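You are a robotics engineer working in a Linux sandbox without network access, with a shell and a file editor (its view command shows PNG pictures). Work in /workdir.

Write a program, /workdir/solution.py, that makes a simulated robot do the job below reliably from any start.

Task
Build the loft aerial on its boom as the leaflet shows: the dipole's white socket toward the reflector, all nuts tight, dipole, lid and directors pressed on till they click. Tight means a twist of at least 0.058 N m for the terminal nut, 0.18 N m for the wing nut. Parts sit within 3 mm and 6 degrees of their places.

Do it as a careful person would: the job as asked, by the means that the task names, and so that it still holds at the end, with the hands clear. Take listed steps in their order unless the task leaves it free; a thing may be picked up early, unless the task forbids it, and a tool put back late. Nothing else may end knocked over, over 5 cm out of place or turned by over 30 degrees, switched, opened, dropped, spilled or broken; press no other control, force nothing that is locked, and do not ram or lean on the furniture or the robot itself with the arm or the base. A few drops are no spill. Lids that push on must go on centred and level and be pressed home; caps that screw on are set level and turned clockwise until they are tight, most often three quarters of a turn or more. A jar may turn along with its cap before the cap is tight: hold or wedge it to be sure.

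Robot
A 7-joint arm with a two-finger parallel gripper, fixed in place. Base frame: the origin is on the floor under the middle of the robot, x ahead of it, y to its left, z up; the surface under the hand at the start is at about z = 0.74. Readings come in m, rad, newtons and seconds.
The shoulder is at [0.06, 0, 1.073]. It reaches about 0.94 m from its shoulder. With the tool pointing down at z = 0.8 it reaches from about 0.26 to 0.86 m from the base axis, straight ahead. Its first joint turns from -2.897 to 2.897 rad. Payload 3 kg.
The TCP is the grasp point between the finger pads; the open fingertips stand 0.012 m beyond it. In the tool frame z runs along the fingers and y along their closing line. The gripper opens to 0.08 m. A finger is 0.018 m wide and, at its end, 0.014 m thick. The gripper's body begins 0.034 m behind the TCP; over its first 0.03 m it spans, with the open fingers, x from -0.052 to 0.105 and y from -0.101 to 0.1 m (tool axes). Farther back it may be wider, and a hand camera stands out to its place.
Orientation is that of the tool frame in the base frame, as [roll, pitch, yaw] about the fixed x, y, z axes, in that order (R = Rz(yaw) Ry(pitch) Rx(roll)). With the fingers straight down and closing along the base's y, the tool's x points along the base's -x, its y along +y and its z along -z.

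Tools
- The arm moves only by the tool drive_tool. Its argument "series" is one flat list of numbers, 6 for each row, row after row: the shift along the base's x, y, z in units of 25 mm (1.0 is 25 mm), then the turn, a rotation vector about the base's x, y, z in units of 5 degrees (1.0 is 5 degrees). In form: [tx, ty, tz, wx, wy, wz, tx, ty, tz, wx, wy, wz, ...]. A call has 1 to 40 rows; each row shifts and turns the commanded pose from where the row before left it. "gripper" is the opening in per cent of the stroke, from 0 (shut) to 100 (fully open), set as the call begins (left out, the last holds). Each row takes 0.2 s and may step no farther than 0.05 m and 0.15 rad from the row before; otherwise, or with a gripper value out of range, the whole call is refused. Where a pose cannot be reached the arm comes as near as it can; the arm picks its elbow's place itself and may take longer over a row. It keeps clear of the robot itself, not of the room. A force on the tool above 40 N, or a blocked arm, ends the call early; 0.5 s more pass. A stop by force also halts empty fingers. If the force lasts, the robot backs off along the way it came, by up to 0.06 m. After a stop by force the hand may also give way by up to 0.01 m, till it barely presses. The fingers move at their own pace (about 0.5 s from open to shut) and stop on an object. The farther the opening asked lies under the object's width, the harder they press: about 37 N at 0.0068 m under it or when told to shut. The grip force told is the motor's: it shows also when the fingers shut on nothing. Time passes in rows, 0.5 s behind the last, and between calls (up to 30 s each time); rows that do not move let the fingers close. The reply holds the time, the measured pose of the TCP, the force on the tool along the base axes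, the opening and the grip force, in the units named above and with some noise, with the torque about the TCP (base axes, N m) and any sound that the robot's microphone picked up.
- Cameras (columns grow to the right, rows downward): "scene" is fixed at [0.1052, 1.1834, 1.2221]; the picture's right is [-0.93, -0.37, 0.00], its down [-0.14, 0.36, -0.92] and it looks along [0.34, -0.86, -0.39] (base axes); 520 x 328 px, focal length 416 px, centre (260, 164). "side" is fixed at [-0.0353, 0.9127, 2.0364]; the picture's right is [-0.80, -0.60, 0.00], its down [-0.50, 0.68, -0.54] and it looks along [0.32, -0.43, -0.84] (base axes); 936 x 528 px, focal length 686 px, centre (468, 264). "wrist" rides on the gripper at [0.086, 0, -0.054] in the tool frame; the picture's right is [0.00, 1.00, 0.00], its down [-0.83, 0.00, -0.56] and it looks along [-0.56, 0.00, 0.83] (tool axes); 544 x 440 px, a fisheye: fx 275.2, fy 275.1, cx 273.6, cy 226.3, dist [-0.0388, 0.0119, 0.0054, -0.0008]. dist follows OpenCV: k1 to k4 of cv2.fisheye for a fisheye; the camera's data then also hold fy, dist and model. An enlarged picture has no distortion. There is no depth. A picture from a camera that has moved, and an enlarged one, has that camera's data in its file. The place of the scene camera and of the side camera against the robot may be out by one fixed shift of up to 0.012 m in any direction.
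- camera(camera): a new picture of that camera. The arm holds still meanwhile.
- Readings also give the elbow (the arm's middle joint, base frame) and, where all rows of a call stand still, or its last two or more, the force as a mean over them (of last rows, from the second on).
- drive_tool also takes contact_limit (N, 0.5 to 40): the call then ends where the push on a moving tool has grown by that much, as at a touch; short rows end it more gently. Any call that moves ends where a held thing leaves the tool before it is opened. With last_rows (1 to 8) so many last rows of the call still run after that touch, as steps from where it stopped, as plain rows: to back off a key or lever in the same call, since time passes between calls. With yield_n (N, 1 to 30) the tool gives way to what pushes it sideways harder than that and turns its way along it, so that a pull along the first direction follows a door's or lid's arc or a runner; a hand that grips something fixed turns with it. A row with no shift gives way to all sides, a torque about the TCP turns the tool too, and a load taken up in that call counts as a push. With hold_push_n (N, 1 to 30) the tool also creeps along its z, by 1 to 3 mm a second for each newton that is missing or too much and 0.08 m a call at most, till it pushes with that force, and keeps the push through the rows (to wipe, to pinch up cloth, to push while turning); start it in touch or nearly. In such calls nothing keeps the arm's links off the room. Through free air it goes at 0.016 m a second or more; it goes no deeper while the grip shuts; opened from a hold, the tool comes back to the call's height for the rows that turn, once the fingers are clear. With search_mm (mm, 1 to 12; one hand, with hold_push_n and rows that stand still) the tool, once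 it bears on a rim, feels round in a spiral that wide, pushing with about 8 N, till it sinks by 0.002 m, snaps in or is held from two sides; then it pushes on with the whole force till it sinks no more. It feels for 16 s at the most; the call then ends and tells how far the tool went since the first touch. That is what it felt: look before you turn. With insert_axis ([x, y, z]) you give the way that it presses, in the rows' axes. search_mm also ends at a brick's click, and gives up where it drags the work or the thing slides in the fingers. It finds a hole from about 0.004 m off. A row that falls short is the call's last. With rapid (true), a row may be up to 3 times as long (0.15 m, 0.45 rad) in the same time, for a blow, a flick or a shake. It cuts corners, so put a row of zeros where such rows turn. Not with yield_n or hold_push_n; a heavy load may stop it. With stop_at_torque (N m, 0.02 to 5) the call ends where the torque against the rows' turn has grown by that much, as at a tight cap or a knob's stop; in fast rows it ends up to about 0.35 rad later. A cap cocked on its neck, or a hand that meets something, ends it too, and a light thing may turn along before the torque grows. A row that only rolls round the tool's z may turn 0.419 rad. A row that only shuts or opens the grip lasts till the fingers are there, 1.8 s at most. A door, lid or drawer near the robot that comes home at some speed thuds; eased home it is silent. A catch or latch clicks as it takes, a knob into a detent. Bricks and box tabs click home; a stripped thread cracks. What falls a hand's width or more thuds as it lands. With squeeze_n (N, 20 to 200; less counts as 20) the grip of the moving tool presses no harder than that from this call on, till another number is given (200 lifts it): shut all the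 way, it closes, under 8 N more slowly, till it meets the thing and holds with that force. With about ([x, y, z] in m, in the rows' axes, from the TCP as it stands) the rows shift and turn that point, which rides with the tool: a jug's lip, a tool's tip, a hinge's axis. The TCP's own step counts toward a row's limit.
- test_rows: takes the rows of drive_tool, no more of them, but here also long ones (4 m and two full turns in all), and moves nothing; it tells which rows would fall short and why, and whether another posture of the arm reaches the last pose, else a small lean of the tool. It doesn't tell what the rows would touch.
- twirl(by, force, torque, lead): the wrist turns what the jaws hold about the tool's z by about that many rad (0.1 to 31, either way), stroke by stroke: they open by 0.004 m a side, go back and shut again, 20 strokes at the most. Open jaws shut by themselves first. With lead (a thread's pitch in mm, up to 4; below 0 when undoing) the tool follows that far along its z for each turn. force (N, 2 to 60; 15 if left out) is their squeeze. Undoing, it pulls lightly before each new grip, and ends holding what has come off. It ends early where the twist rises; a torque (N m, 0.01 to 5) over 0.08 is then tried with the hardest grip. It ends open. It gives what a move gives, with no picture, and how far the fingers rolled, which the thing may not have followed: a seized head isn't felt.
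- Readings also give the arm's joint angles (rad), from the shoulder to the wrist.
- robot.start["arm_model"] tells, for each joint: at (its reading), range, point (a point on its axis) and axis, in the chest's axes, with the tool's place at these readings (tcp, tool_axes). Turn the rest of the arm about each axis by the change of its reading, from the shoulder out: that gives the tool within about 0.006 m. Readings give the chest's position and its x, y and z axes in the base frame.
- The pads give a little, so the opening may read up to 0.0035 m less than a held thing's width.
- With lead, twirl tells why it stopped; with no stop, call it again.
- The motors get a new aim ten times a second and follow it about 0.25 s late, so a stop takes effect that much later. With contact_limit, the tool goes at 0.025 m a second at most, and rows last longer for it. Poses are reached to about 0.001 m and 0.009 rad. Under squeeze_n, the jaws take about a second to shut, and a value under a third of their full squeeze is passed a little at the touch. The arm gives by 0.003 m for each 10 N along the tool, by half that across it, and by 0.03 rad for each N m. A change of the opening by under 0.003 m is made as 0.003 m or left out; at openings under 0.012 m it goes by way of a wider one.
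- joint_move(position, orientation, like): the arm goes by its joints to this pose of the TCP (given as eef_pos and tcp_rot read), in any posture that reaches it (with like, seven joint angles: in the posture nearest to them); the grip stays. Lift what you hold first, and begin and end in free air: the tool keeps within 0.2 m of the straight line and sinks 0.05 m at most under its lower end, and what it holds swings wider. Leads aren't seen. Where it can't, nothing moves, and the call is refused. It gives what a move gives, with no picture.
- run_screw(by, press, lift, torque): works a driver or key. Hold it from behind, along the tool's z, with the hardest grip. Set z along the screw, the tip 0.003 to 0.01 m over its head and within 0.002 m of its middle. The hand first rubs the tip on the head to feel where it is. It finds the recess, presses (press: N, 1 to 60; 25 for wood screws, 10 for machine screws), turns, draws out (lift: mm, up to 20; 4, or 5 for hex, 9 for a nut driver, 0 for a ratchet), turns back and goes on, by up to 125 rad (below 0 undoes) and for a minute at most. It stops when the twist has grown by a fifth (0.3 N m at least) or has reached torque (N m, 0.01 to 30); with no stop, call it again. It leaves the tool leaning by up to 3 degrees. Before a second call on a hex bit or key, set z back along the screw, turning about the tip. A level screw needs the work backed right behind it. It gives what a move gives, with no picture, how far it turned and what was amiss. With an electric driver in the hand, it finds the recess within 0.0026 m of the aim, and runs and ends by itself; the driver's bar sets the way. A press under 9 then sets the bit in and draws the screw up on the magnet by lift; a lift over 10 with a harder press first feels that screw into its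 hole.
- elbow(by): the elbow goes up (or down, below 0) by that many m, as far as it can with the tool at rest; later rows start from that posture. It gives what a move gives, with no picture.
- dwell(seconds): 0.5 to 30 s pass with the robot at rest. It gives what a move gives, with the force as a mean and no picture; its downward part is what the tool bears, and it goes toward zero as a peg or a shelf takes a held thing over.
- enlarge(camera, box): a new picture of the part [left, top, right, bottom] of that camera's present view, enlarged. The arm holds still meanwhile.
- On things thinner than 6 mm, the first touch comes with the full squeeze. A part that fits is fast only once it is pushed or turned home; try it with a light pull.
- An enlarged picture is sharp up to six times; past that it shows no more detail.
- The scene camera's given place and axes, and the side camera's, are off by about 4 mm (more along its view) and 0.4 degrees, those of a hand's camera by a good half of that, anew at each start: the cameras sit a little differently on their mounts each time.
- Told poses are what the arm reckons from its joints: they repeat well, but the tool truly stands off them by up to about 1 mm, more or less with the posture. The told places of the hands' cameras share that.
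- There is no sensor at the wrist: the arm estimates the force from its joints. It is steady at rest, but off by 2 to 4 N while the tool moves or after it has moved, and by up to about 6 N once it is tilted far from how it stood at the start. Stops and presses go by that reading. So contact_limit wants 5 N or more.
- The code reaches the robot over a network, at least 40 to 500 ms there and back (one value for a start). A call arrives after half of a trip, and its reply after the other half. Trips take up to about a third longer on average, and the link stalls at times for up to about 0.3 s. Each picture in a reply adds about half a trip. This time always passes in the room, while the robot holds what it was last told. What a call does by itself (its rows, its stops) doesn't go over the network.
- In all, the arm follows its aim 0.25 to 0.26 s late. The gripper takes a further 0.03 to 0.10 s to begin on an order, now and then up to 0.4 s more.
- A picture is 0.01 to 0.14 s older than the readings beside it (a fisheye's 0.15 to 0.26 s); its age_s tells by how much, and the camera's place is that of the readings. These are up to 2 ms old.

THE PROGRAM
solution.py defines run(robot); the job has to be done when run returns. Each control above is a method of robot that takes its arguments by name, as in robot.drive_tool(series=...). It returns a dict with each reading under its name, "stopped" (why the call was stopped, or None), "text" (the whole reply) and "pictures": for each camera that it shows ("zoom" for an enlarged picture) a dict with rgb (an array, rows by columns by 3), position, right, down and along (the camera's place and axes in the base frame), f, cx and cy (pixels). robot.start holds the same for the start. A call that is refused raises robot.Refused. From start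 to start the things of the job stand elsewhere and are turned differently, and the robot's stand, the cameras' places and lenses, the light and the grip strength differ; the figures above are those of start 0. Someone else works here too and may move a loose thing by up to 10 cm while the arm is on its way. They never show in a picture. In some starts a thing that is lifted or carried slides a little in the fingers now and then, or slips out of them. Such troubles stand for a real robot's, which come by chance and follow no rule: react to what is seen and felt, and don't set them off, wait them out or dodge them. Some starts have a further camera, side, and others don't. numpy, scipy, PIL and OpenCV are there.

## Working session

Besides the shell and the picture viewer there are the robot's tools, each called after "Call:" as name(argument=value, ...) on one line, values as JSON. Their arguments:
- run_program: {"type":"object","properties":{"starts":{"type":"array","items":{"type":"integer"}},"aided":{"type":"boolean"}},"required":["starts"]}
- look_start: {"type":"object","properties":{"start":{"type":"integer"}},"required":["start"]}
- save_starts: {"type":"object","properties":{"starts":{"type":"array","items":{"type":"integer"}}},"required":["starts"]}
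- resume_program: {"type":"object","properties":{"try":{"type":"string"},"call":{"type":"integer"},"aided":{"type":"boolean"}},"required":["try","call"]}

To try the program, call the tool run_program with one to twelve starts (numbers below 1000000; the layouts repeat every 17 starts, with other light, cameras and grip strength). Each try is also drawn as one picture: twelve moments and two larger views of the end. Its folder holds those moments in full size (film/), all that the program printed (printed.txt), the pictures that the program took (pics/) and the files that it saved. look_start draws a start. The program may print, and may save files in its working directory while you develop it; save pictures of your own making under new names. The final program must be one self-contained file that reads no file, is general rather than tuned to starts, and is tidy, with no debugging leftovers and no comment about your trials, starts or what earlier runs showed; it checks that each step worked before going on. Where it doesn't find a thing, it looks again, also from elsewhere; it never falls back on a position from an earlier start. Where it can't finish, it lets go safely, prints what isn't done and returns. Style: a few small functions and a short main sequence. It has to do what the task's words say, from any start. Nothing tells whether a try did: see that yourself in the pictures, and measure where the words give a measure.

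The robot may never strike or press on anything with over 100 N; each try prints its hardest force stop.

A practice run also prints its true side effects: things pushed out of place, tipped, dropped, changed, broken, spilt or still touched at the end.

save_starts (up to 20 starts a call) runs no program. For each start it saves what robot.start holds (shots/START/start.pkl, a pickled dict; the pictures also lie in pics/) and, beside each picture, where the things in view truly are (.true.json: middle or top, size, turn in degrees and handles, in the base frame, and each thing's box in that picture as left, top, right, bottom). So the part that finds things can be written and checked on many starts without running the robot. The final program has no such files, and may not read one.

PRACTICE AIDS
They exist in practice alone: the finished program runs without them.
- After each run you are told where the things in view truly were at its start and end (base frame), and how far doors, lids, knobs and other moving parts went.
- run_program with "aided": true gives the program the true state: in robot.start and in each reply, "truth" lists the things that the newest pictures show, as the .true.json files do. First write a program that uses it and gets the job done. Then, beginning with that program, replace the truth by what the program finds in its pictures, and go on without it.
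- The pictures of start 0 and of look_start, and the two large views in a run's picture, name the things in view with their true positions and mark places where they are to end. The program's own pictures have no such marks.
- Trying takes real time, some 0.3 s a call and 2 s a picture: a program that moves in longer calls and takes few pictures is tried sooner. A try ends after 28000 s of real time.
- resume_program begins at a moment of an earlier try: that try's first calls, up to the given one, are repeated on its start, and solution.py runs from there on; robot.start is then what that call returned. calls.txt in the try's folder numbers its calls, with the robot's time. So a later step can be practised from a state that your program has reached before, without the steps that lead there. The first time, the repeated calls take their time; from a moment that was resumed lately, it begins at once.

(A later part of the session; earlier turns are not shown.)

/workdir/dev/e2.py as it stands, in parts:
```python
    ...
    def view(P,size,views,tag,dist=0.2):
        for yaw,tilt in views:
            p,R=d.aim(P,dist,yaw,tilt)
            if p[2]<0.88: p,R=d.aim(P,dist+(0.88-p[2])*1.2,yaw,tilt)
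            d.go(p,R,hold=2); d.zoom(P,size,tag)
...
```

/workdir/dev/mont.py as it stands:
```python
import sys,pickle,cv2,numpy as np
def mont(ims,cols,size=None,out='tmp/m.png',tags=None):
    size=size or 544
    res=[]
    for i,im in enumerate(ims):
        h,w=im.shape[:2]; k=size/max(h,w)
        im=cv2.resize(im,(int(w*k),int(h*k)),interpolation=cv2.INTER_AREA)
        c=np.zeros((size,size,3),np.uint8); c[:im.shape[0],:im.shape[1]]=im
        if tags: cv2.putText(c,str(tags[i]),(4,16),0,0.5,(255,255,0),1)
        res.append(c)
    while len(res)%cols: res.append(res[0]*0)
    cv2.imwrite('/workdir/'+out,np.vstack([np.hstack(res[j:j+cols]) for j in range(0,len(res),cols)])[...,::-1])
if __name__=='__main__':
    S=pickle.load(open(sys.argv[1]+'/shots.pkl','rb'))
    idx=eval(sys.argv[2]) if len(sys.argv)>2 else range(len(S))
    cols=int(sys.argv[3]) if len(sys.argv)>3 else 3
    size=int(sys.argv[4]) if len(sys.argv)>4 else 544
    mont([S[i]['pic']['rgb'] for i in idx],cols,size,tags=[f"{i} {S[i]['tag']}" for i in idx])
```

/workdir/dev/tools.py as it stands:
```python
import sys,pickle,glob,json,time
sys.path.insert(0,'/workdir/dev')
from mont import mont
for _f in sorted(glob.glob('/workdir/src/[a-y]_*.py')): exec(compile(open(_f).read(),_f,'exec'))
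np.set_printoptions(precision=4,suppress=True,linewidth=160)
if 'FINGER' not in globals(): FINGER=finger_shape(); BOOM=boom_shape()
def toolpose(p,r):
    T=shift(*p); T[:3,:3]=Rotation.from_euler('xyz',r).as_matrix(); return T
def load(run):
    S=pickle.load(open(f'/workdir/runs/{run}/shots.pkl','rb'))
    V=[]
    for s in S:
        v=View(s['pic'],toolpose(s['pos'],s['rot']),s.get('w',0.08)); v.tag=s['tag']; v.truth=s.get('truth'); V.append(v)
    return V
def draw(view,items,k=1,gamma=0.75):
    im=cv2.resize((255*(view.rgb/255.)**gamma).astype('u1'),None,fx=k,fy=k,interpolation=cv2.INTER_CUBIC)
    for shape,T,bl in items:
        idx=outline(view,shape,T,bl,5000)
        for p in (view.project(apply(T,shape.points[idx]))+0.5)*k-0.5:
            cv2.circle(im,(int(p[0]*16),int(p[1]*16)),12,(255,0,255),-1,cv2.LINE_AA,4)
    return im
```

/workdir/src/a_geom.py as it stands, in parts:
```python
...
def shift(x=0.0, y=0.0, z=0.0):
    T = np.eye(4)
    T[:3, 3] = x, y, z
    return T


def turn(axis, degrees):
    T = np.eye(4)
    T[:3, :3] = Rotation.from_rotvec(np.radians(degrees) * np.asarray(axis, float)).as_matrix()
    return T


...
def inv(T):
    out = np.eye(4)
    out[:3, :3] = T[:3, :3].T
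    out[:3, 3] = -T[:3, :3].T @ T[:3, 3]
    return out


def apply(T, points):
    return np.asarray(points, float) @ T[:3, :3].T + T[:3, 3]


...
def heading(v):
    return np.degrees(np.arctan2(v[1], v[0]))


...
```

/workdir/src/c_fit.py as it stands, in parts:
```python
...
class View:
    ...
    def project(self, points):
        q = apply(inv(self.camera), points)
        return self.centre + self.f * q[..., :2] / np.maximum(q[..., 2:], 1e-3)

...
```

Call:
run_program(starts=[103,113,115], aided=true)

```text
start 103: the program ran to its end; ended at 9 s after 9 calls; force stops 0; side effects: none; picture: runs/008_start103/film.png
truly, at the start (base frame, m): matching board middle [0.354, 0.51, 0.747], turned -43.0 degrees; reflector screen middle [0.107, 0.833, 0.785], turned 136.0 degrees; long director middle [0.54, 0.386, 0.75], turned 156.0 degrees; long director middle [0.695, 0.307, 0.754], turned 51.0 degrees; medium director middle [0.559, 0.245, 0.75], turned -46.0 degrees; medium director middle [0.702, 0.45, 0.75], turned -142.0 degrees; short director middle [0.468, 0.114, 0.754], turned 60.0 degrees; short director middle [0.63, 0.173, 0.75], turned 62.0 degrees; short director middle [0.296, 0.388, 0.75], turned -90.0 degrees; folded dipole middle [0.166, 0.715, 0.758], turned 126.0 degrees; terminal nut middle [0.378, 0.212, 0.747], turned -96.0 degrees; terminal nut middle [0.289, 0.267, 0.747], turned 10.0 degrees; junction lid middle [0.29, 0.61, 0.755], turned -176.0 degrees; wing nut middle [0.101, 0.451, 0.747], turned 52.0 degrees
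truly, at the end (base frame, m): matching board middle [0.354, 0.51, 0.747], turned -43.0 degrees; reflector screen middle [0.107, 0.833, 0.785], turned 136.0 degrees; long director middle [0.54, 0.386, 0.75], turned 156.0 degrees; long director middle [0.695, 0.307, 0.754], turned 51.0 degrees; medium director middle [0.559, 0.245, 0.75], turned -46.0 degrees; medium director middle [0.702, 0.45, 0.75], turned -142.0 degrees; short director middle [0.468, 0.114, 0.754], turned 60.0 degrees; short director middle [0.63, 0.173, 0.75], turned 62.0 degrees; short director middle [0.296, 0.388, 0.75], turned -90.0 degrees; folded dipole middle [0.166, 0.715, 0.758], turned 126.0 degrees; terminal nut middle [0.378, 0.212, 0.747], turned -96.0 degrees; terminal nut middle [0.289, 0.267, 0.747], turned 10.0 degrees; junction lid middle [0.29, 0.61, 0.755], turned -176.0 degrees; wing nut middle [0.101, 0.451, 0.747], turned 52.0 degrees

start 113: the program ran to its end; ended at 10 s after 9 calls; force stops 0; side effects: none; picture: runs/008_start113/film.png
truly, at the start (base frame, m): matching board middle [0.382, -0.485, 0.747], turned 139.0 degrees; reflector screen middle [0.361, 0.279, 0.785], turned -134.0 degrees; long director middle [0.477, -0.572, 0.754], turned 4.0 degrees; long director middle [0.662, -0.618, 0.75], turned -93.0 degrees; medium director middle [0.302, -0.52, 0.754], turned -5.0 degrees; medium director middle [0.531, -0.506, 0.75], turned 180.0 degrees; short director middle [0.387, -0.625, 0.75], turned -140.0 degrees; short director middle [0.363, -0.303, 0.75], turned -66.0 degrees; short director middle [0.647, -0.4, 0.75], turned 118.0 degrees; folded dipole middle [0.495, -0.089, 0.758], turned 164.0 degrees; terminal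 nut middle [0.515, -0.259, 0.747], turned 132.0 degrees; terminal nut middle [0.402, -0.409, 0.747], turned -128.0 degrees; junction lid middle [0.604, -0.256, 0.755], turned -10.0 degrees; wing nut middle [0.335, 0.013, 0.747], turned -111.0 degrees; aerial leaflet middle [0.77, -0.106, 0.873], turned -96.0 degrees
truly, at the end (base frame, m): matching board middle [0.382, -0.485, 0.747], turned 139.0 degrees; reflector screen middle [0.361, 0.279, 0.785], turned -134.0 degrees; long director middle [0.477, -0.572, 0.754], turned 4.0 degrees; long director middle [0.662, -0.618, 0.75], turned -93.0 degrees; medium director middle [0.302, -0.52, 0.754], turned -5.0 degrees; medium director middle [0.531, -0.506, 0.75], turned 180.0 degrees; short director middle [0.387, -0.625, 0.75], turned -140.0 degrees; short director middle [0.363, -0.303, 0.75], turned -66.0 degrees; short director middle [0.647, -0.4, 0.75], turned 118.0 degrees; folded dipole middle [0.495, -0.089, 0.758], turned 164.0 degrees; terminal nut middle [0.515, -0.259, 0.747], turned 132.0 degrees; terminal nut middle [0.402, -0.409, 0.747], turned -128.0 degrees; junction lid middle [0.604, -0.256, 0.755], turned -10.0 degrees; wing nut middle [0.335, 0.013, 0.747], turned -111.0 degrees

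start 115: the program ran to its end; ended at 11 s after 9 calls; force stops 0; side effects: none; picture: runs/008_start115/film.png
truly, at the start (base frame, m): matching board middle [0.64, 0.139, 0.747], turned -116.0 degrees; reflector screen middle [0.721, 0.631, 0.785], turned 112.0 degrees; long director middle [0.656, 0.012, 0.75], turned 34.0 degrees; long director middle [0.891, -0.323, 0.75], turned 162.0 degrees; medium director middle [0.553, -0.255, 0.75], turned -176.0 degrees; medium director middle [0.786, -0.307, 0.75], turned -157.0 degrees; short director middle [0.605, -0.19, 0.754], turned 0.0 degrees; short director middle [0.781, 0.118, 0.75], turned -158.0 degrees; short director middle [0.721, -0.12, 0.75], turned -106.0 degrees; folded dipole middle [0.714, 0.447, 0.758], turned 81.0 degrees; terminal nut middle [0.818, 0.244, 0.747], turned -174.0 degrees; terminal nut middle [0.674, -0.233, 0.747], turned -171.0 degrees; junction lid middle [0.611, 0.252, 0.755], turned 147.0 degrees; wing nut middle [0.536, 0.28, 0.747], turned -10.0 degrees
truly, at the end (base frame, m): matching board middle [0.64, 0.139, 0.747], turned -116.0 degrees; reflector screen middle [0.721, 0.631, 0.785], turned 112.0 degrees; long director middle [0.656, 0.012, 0.75], turned 34.0 degrees; long director middle [0.891, -0.323, 0.75], turned 162.0 degrees; medium director middle [0.553, -0.255, 0.75], turned -176.0 degrees; medium director middle [0.786, -0.307, 0.75], turned -157.0 degrees; short director middle [0.605, -0.19, 0.754], turned 0.0 degrees; short director middle [0.781, 0.118, 0.75], turned -158.0 degrees; short director middle [0.721, -0.12, 0.75], turned -106.0 degrees; folded dipole middle [0.714, 0.447, 0.758], turned 81.0 degrees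; terminal nut middle [0.818, 0.244, 0.747], turned -174.0 degrees; terminal nut middle [0.674, -0.233, 0.747], turned -171.0 degrees; junction lid middle [0.611, 0.252, 0.755], turned 147.0 degrees; wing nut middle [0.536, 0.28, 0.747], turned -10.0 degrees
```

```bash
cd /workdir; python3 -c "
exec(open('dev/tools.py').read())
V=[v for s in (103,113,115) for v in load(f'008_start{s}')]
print([(v.f,v.centre,v.rgb.shape) for v in V[:2]])
mont([v.rgb for v in V],3,544)"
```

```text
[(219.1, array([275. , 365.7]), (544, 544, 3)), (219.1, array([275. , 365.7]), (544, 544, 3))]
```

View /workdir/tmp/m.png

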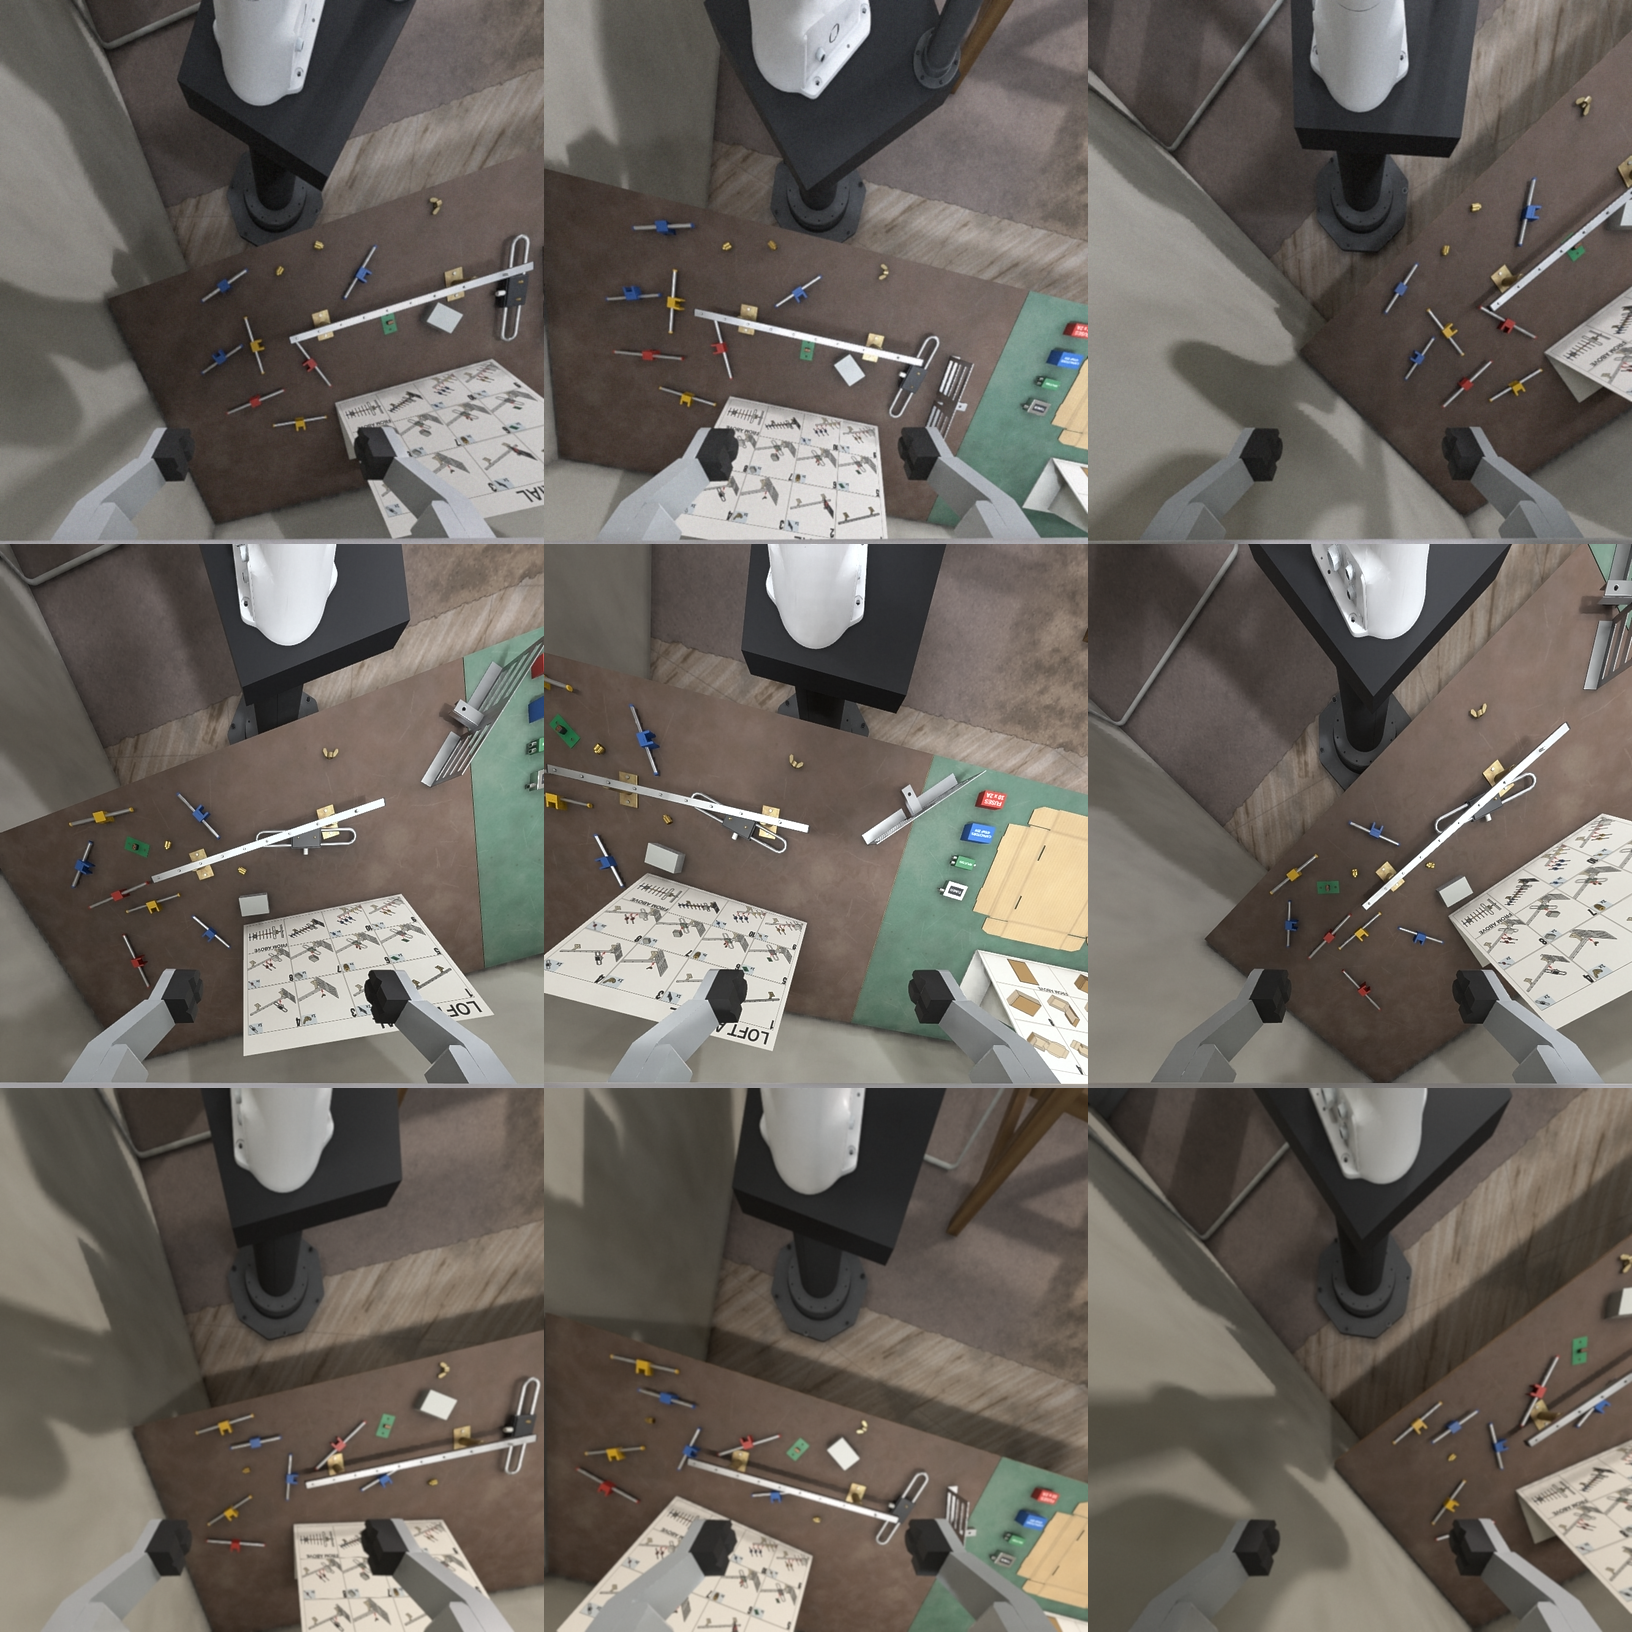

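```bash
cd /workdir; cat > src/e_find.py <<'EOF'


# ---------------------------------------------------------------- finding things

def top_view(view, image, frame, xs, ys):
    """The picture laid onto the plane z = 0 of a frame, on a grid (rows y, columns x)."""
    grid = np.stack(np.meshgrid(xs, ys, [0.0]), -1)[:, :, 0]
    return cv2.remap(image, view.project(apply(frame, grid)).astype(np.float32), None, cv2.INTER_LINEAR)


def spot_boom(view, height):
    """The best place in a wide view for a bright bar of the boom's length: (score, pose)."""
    grey = np.log(view.smooth.min(2) + 10)
    cells = np.arange(-0.6, 0.6, 0.003)
    along = np.r_[[-0.5] * 10, [1.0] * 171, [-0.5] * 10].astype(np.float32) / 171
    best = (0.0, None)
    for yaw in np.arange(0, 180, 1.0):
        frame = shift(*view.camera[:2, 3], height) @ turn(Z, yaw)
        level = top_view(view, grey, frame, cells, cells)
        sides = np.maximum(np.roll(level, 6, 0), np.roll(level, -6, 0))
        ridge = np.clip((level - sides) / 0.5, 0, 1) * (np.minimum(np.roll(level, 8, 0), np.roll(level, -8, 0)) > 0)
        score = cv2.sepFilter2D(ridge, -1, along, np.ones(3, np.float32) / 3, borderType=cv2.BORDER_CONSTANT)
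        row, column = np.unravel_index(score.argmax(), score.shape)
        if score[row, column] > best[0]:
            best = score[row, column], frame @ shift(cells[column], cells[row])
    return best
EOF
cat > dev/t_boom.py <<'EOF'
exec(open('/workdir/dev/tools.py').read())
ims=[]
for s in (103,113,115):
    V=load(f'008_start{s}'); t=time.time()
    R=[spot_boom(v,0.82) for v in V]
    print(s,[(round(float(a),2),T[:2,3].round(3),heading(T[:3,0]).round()) for a,T in R],time.time()-t)
    T=max(R,key=lambda r:r[0])[1]
    if np.cross(T[:3,3],T[:3,0])[2]>0: T=T@turn(Z,180)
    B=T@shift(-0.198)
    print('robot in boom frame',inv(B)[:3,3])
    xs=np.arange(-0.55,1.0,0.002); ys=np.arange(0.7,-0.45,-0.002)
    a=[top_view(v,v.rgb,B@shift(z=-0.08),xs,ys) for v in V[:2]]
    im=np.where((xs>0.25)[None,:,None]&(a[0].sum(2,keepdims=True)>0),a[0],a[1]).copy()
    for x in np.arange(-0.5,1,0.1): cv2.line(im,(int((x+0.55)/0.002),0),(int((x+0.55)/0.002),8 if abs(x)>1e-3 else 600),(0,255,255))
    for y in np.arange(-0.4,0.7,0.1): cv2.line(im,(0,int((0.7-y)/0.002)),(8 if abs(y)>1e-3 else 800,int((0.7-y)/0.002)),(0,255,255))
    ims.append(im)
cv2.imwrite('tmp/m.png',np.hstack(ims)[...,::-1])
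EOF
python3 dev/t_boom.py
```

```text
103 [(0.96, array([0.33 , 0.482]), np.float64(136.0)), (0.96, array([0.326, 0.489]), np.float64(135.0)), (0.61, array([0.482, 0.318]), np.float64(134.0))] 5.907755136489868
robot in boom frame [ 0.2959 -0.576  -0.82  ]
113 [(0.95, array([ 0.471, -0.177]), np.float64(90.0)), (0.98, array([ 0.467, -0.177]), np.float64(90.0)), (0.99, array([ 0.475, -0.181]), np.float64(90.0))] 4.497426509857178
robot in boom frame [ 0.0166 -0.4751 -0.82  ]
115 [(0.96, array([0.723, 0.17 ]), np.float64(90.0)), (0.99, array([0.725, 0.17 ]), np.float64(90.0)), (0.48, array([ 0.724, -0.077]), np.float64(90.0))] 4.486419439315796
robot in boom frame [ 0.3681 -0.7246 -0.82  ]
```

View /workdir/tmp/m.png

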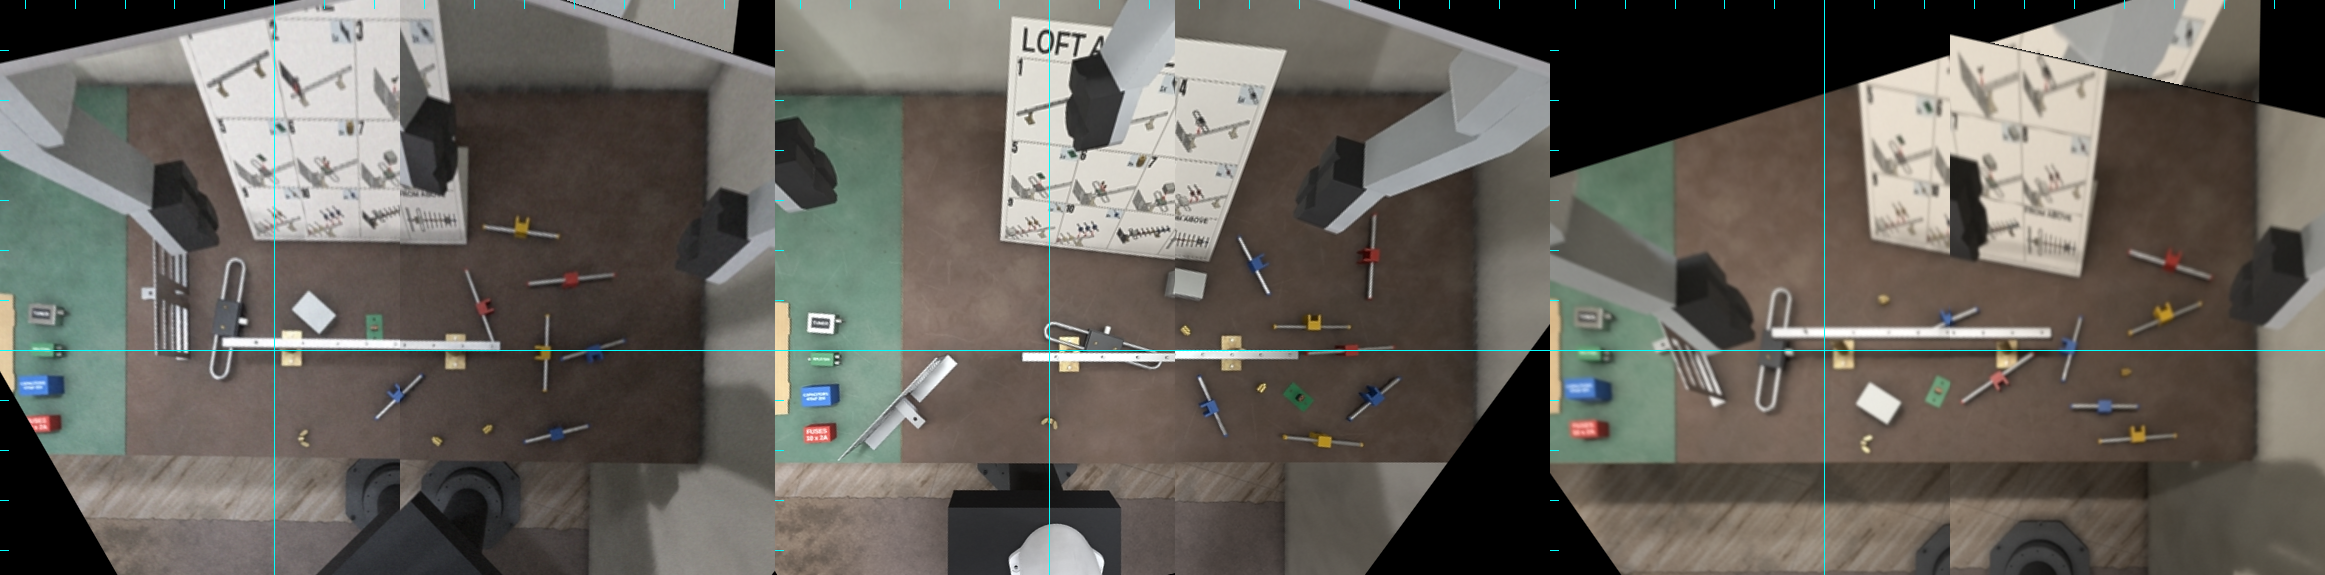

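```bash
cd /workdir && ls -la . src dev runs tmp | head -120 && wc -l src/* dev/*
```

```text
.:
total 64
drwxr-xr-x 10 agent agent  4096 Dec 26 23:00 .
drwxr-xr-x 22 root  root   4096 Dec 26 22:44 ..
drwxr-xr-x  2 agent agent  4096 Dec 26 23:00 __pycache__
drwxr-xr-x  2 agent agent  4096 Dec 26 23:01 dev
drwxr-xr-x  2 agent agent  4096 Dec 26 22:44 pics
drwxr-xr-x 16 agent agent  4096 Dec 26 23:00 runs
drwxr-xr-x 19 agent agent  4096 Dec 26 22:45 shots
-rw-r--r--  1 agent agent 21441 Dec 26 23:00 solution.py
drwxr-xr-x  2 agent agent  4096 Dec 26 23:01 src
drwxr-xr-x  3 agent agent  4096 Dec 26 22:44 start0
drwxr-xr-x  2 agent agent  4096 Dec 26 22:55 tmp

dev:
total 76
drwxr-xr-x  2 agent agent 4096 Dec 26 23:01 .
drwxr-xr-x 10 agent agent 4096 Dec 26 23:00 ..
-rw-r--r--  1 agent agent 2987 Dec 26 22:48 base.py
-rwxr-xr-x  1 agent agent  191 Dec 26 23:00 build.sh
-rw-r--r--  1 agent agent  623 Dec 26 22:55 cal0.py
-rw-r--r--  1 agent agent 1337 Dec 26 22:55 cal1.py
-rw-r--r--  1 agent agent 3681 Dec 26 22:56 cal2.py
-rw-r--r--  1 agent agent 1752 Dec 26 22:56 cal3.py
-rw-r--r--  1 agent agent 1171 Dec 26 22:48 e1.py
-rw-r--r--  1 agent agent 1303 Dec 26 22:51 e2.py
-rw-r--r--  1 agent agent 1673 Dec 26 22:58 e3.py
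-rw-r--r--  1 agent agent  581 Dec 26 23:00 e4.py
-rw-r--r--  1 agent agent  945 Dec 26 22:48 mont.py
-rw-r--r--  1 agent agent 1389 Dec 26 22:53 ortho.py
-rw-r--r--  1 agent agent 1650 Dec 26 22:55 shapefit.py
-rw-r--r--  1 agent agent  967 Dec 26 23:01 t_boom.py
-rw-r--r--  1 agent agent  942 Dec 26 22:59 t_ik.py
-rw-r--r--  1 agent agent 1038 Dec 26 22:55 tools.py
-rw-r--r--  1 agent agent  567 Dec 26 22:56 tri.py

runs:
total 64
drwxr-xr-x 16 agent agent 4096 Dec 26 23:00 .
drwxr-xr-x 10 agent agent 4096 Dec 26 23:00 ..
drwxr-xr-x  4 agent agent 4096 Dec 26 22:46 002_start0
drwxr-xr-x  4 agent agent 4096 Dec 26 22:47 003_start0
drwxr-xr-x  4 agent agent 4096 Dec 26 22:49 004_start0
drwxr-xr-x  4 agent agent 4096 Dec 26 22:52 005_start0
drwxr-xr-x  4 agent agent 4096 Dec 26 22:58 006_start0
drwxr-xr-x  4 agent agent 4096 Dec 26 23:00 007_start103
drwxr-xr-x  4 agent agent 4096 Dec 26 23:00 007_start106
drwxr-xr-x  4 agent agent 4096 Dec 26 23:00 007_start108
drwxr-xr-x  4 agent agent 4096 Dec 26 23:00 007_start109
drwxr-xr-x  4 agent agent 4096 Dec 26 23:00 007_start113
drwxr-xr-x  4 agent agent 4096 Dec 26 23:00 007_start115
drwxr-xr-x  4 agent agent 4096 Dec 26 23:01 008_start103
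drwxr-xr-x  4 agent agent 4096 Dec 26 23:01 008_start113
drwxr-xr-x  4 agent agent 4096 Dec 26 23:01 008_start115

src:
total 40
drwxr-xr-x  2 agent agent 4096 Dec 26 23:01 .
drwxr-xr-x 10 agent agent 4096 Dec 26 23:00 ..
-rw-r--r--  1 agent agent 4871 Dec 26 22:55 a_geom.py
-rw-r--r--  1 agent agent 3449 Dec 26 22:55 b_models.py
-rw-r--r--  1 agent agent 4893 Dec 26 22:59 c_fit.py
-rw-r--r--  1 agent agent 7647 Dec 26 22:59 d_arm.py
-rw-r--r--  1 agent agent 1364 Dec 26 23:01 e_find.py

tmp:
total 19968
drwxr-xr-x  2 agent agent    4096 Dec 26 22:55 .
drwxr-xr-x 10 agent agent    4096 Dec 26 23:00 ..
-rw-r--r--  1 agent agent     398 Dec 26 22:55 cal0.pkl
-rw-r--r--  1 agent agent     743 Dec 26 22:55 cal_0.pkl
-rw-r--r--  1 agent agent     743 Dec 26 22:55 cal_1.pkl
-rw-r--r--  1 agent agent 5475476 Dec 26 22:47 leaf.png
-rw-r--r--  1 agent agent 1521616 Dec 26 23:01 m.png
-rw-r--r--  1 agent agent 1206581 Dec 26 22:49 m1.png
-rw-r--r--  1 agent agent 4469097 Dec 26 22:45 side0.png
-rw-r--r--  1 agent agent 3300884 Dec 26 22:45 side12.png
-rw-r--r--  1 agent agent 4443062 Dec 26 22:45 side6.png
  130 src/a_geom.py
   75 src/b_models.py
   98 src/c_fit.py
  156 src/d_arm.py
   26 src/e_find.py
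   47 dev/base.py
    3 dev/build.sh
   14 dev/cal0.py
   20 dev/cal1.py
   48 dev/cal2.py
   24 dev/cal3.py
   22 dev/e1.py
   28 dev/e2.py
   25 dev/e3.py
   12 dev/e4.py
   18 dev/mont.py
   28 dev/ortho.py
   26 dev/shapefit.py
   17 dev/t_boom.py
   11 dev/t_ik.py
   21 dev/tools.py
   11 dev/tri.py
  860 total
```

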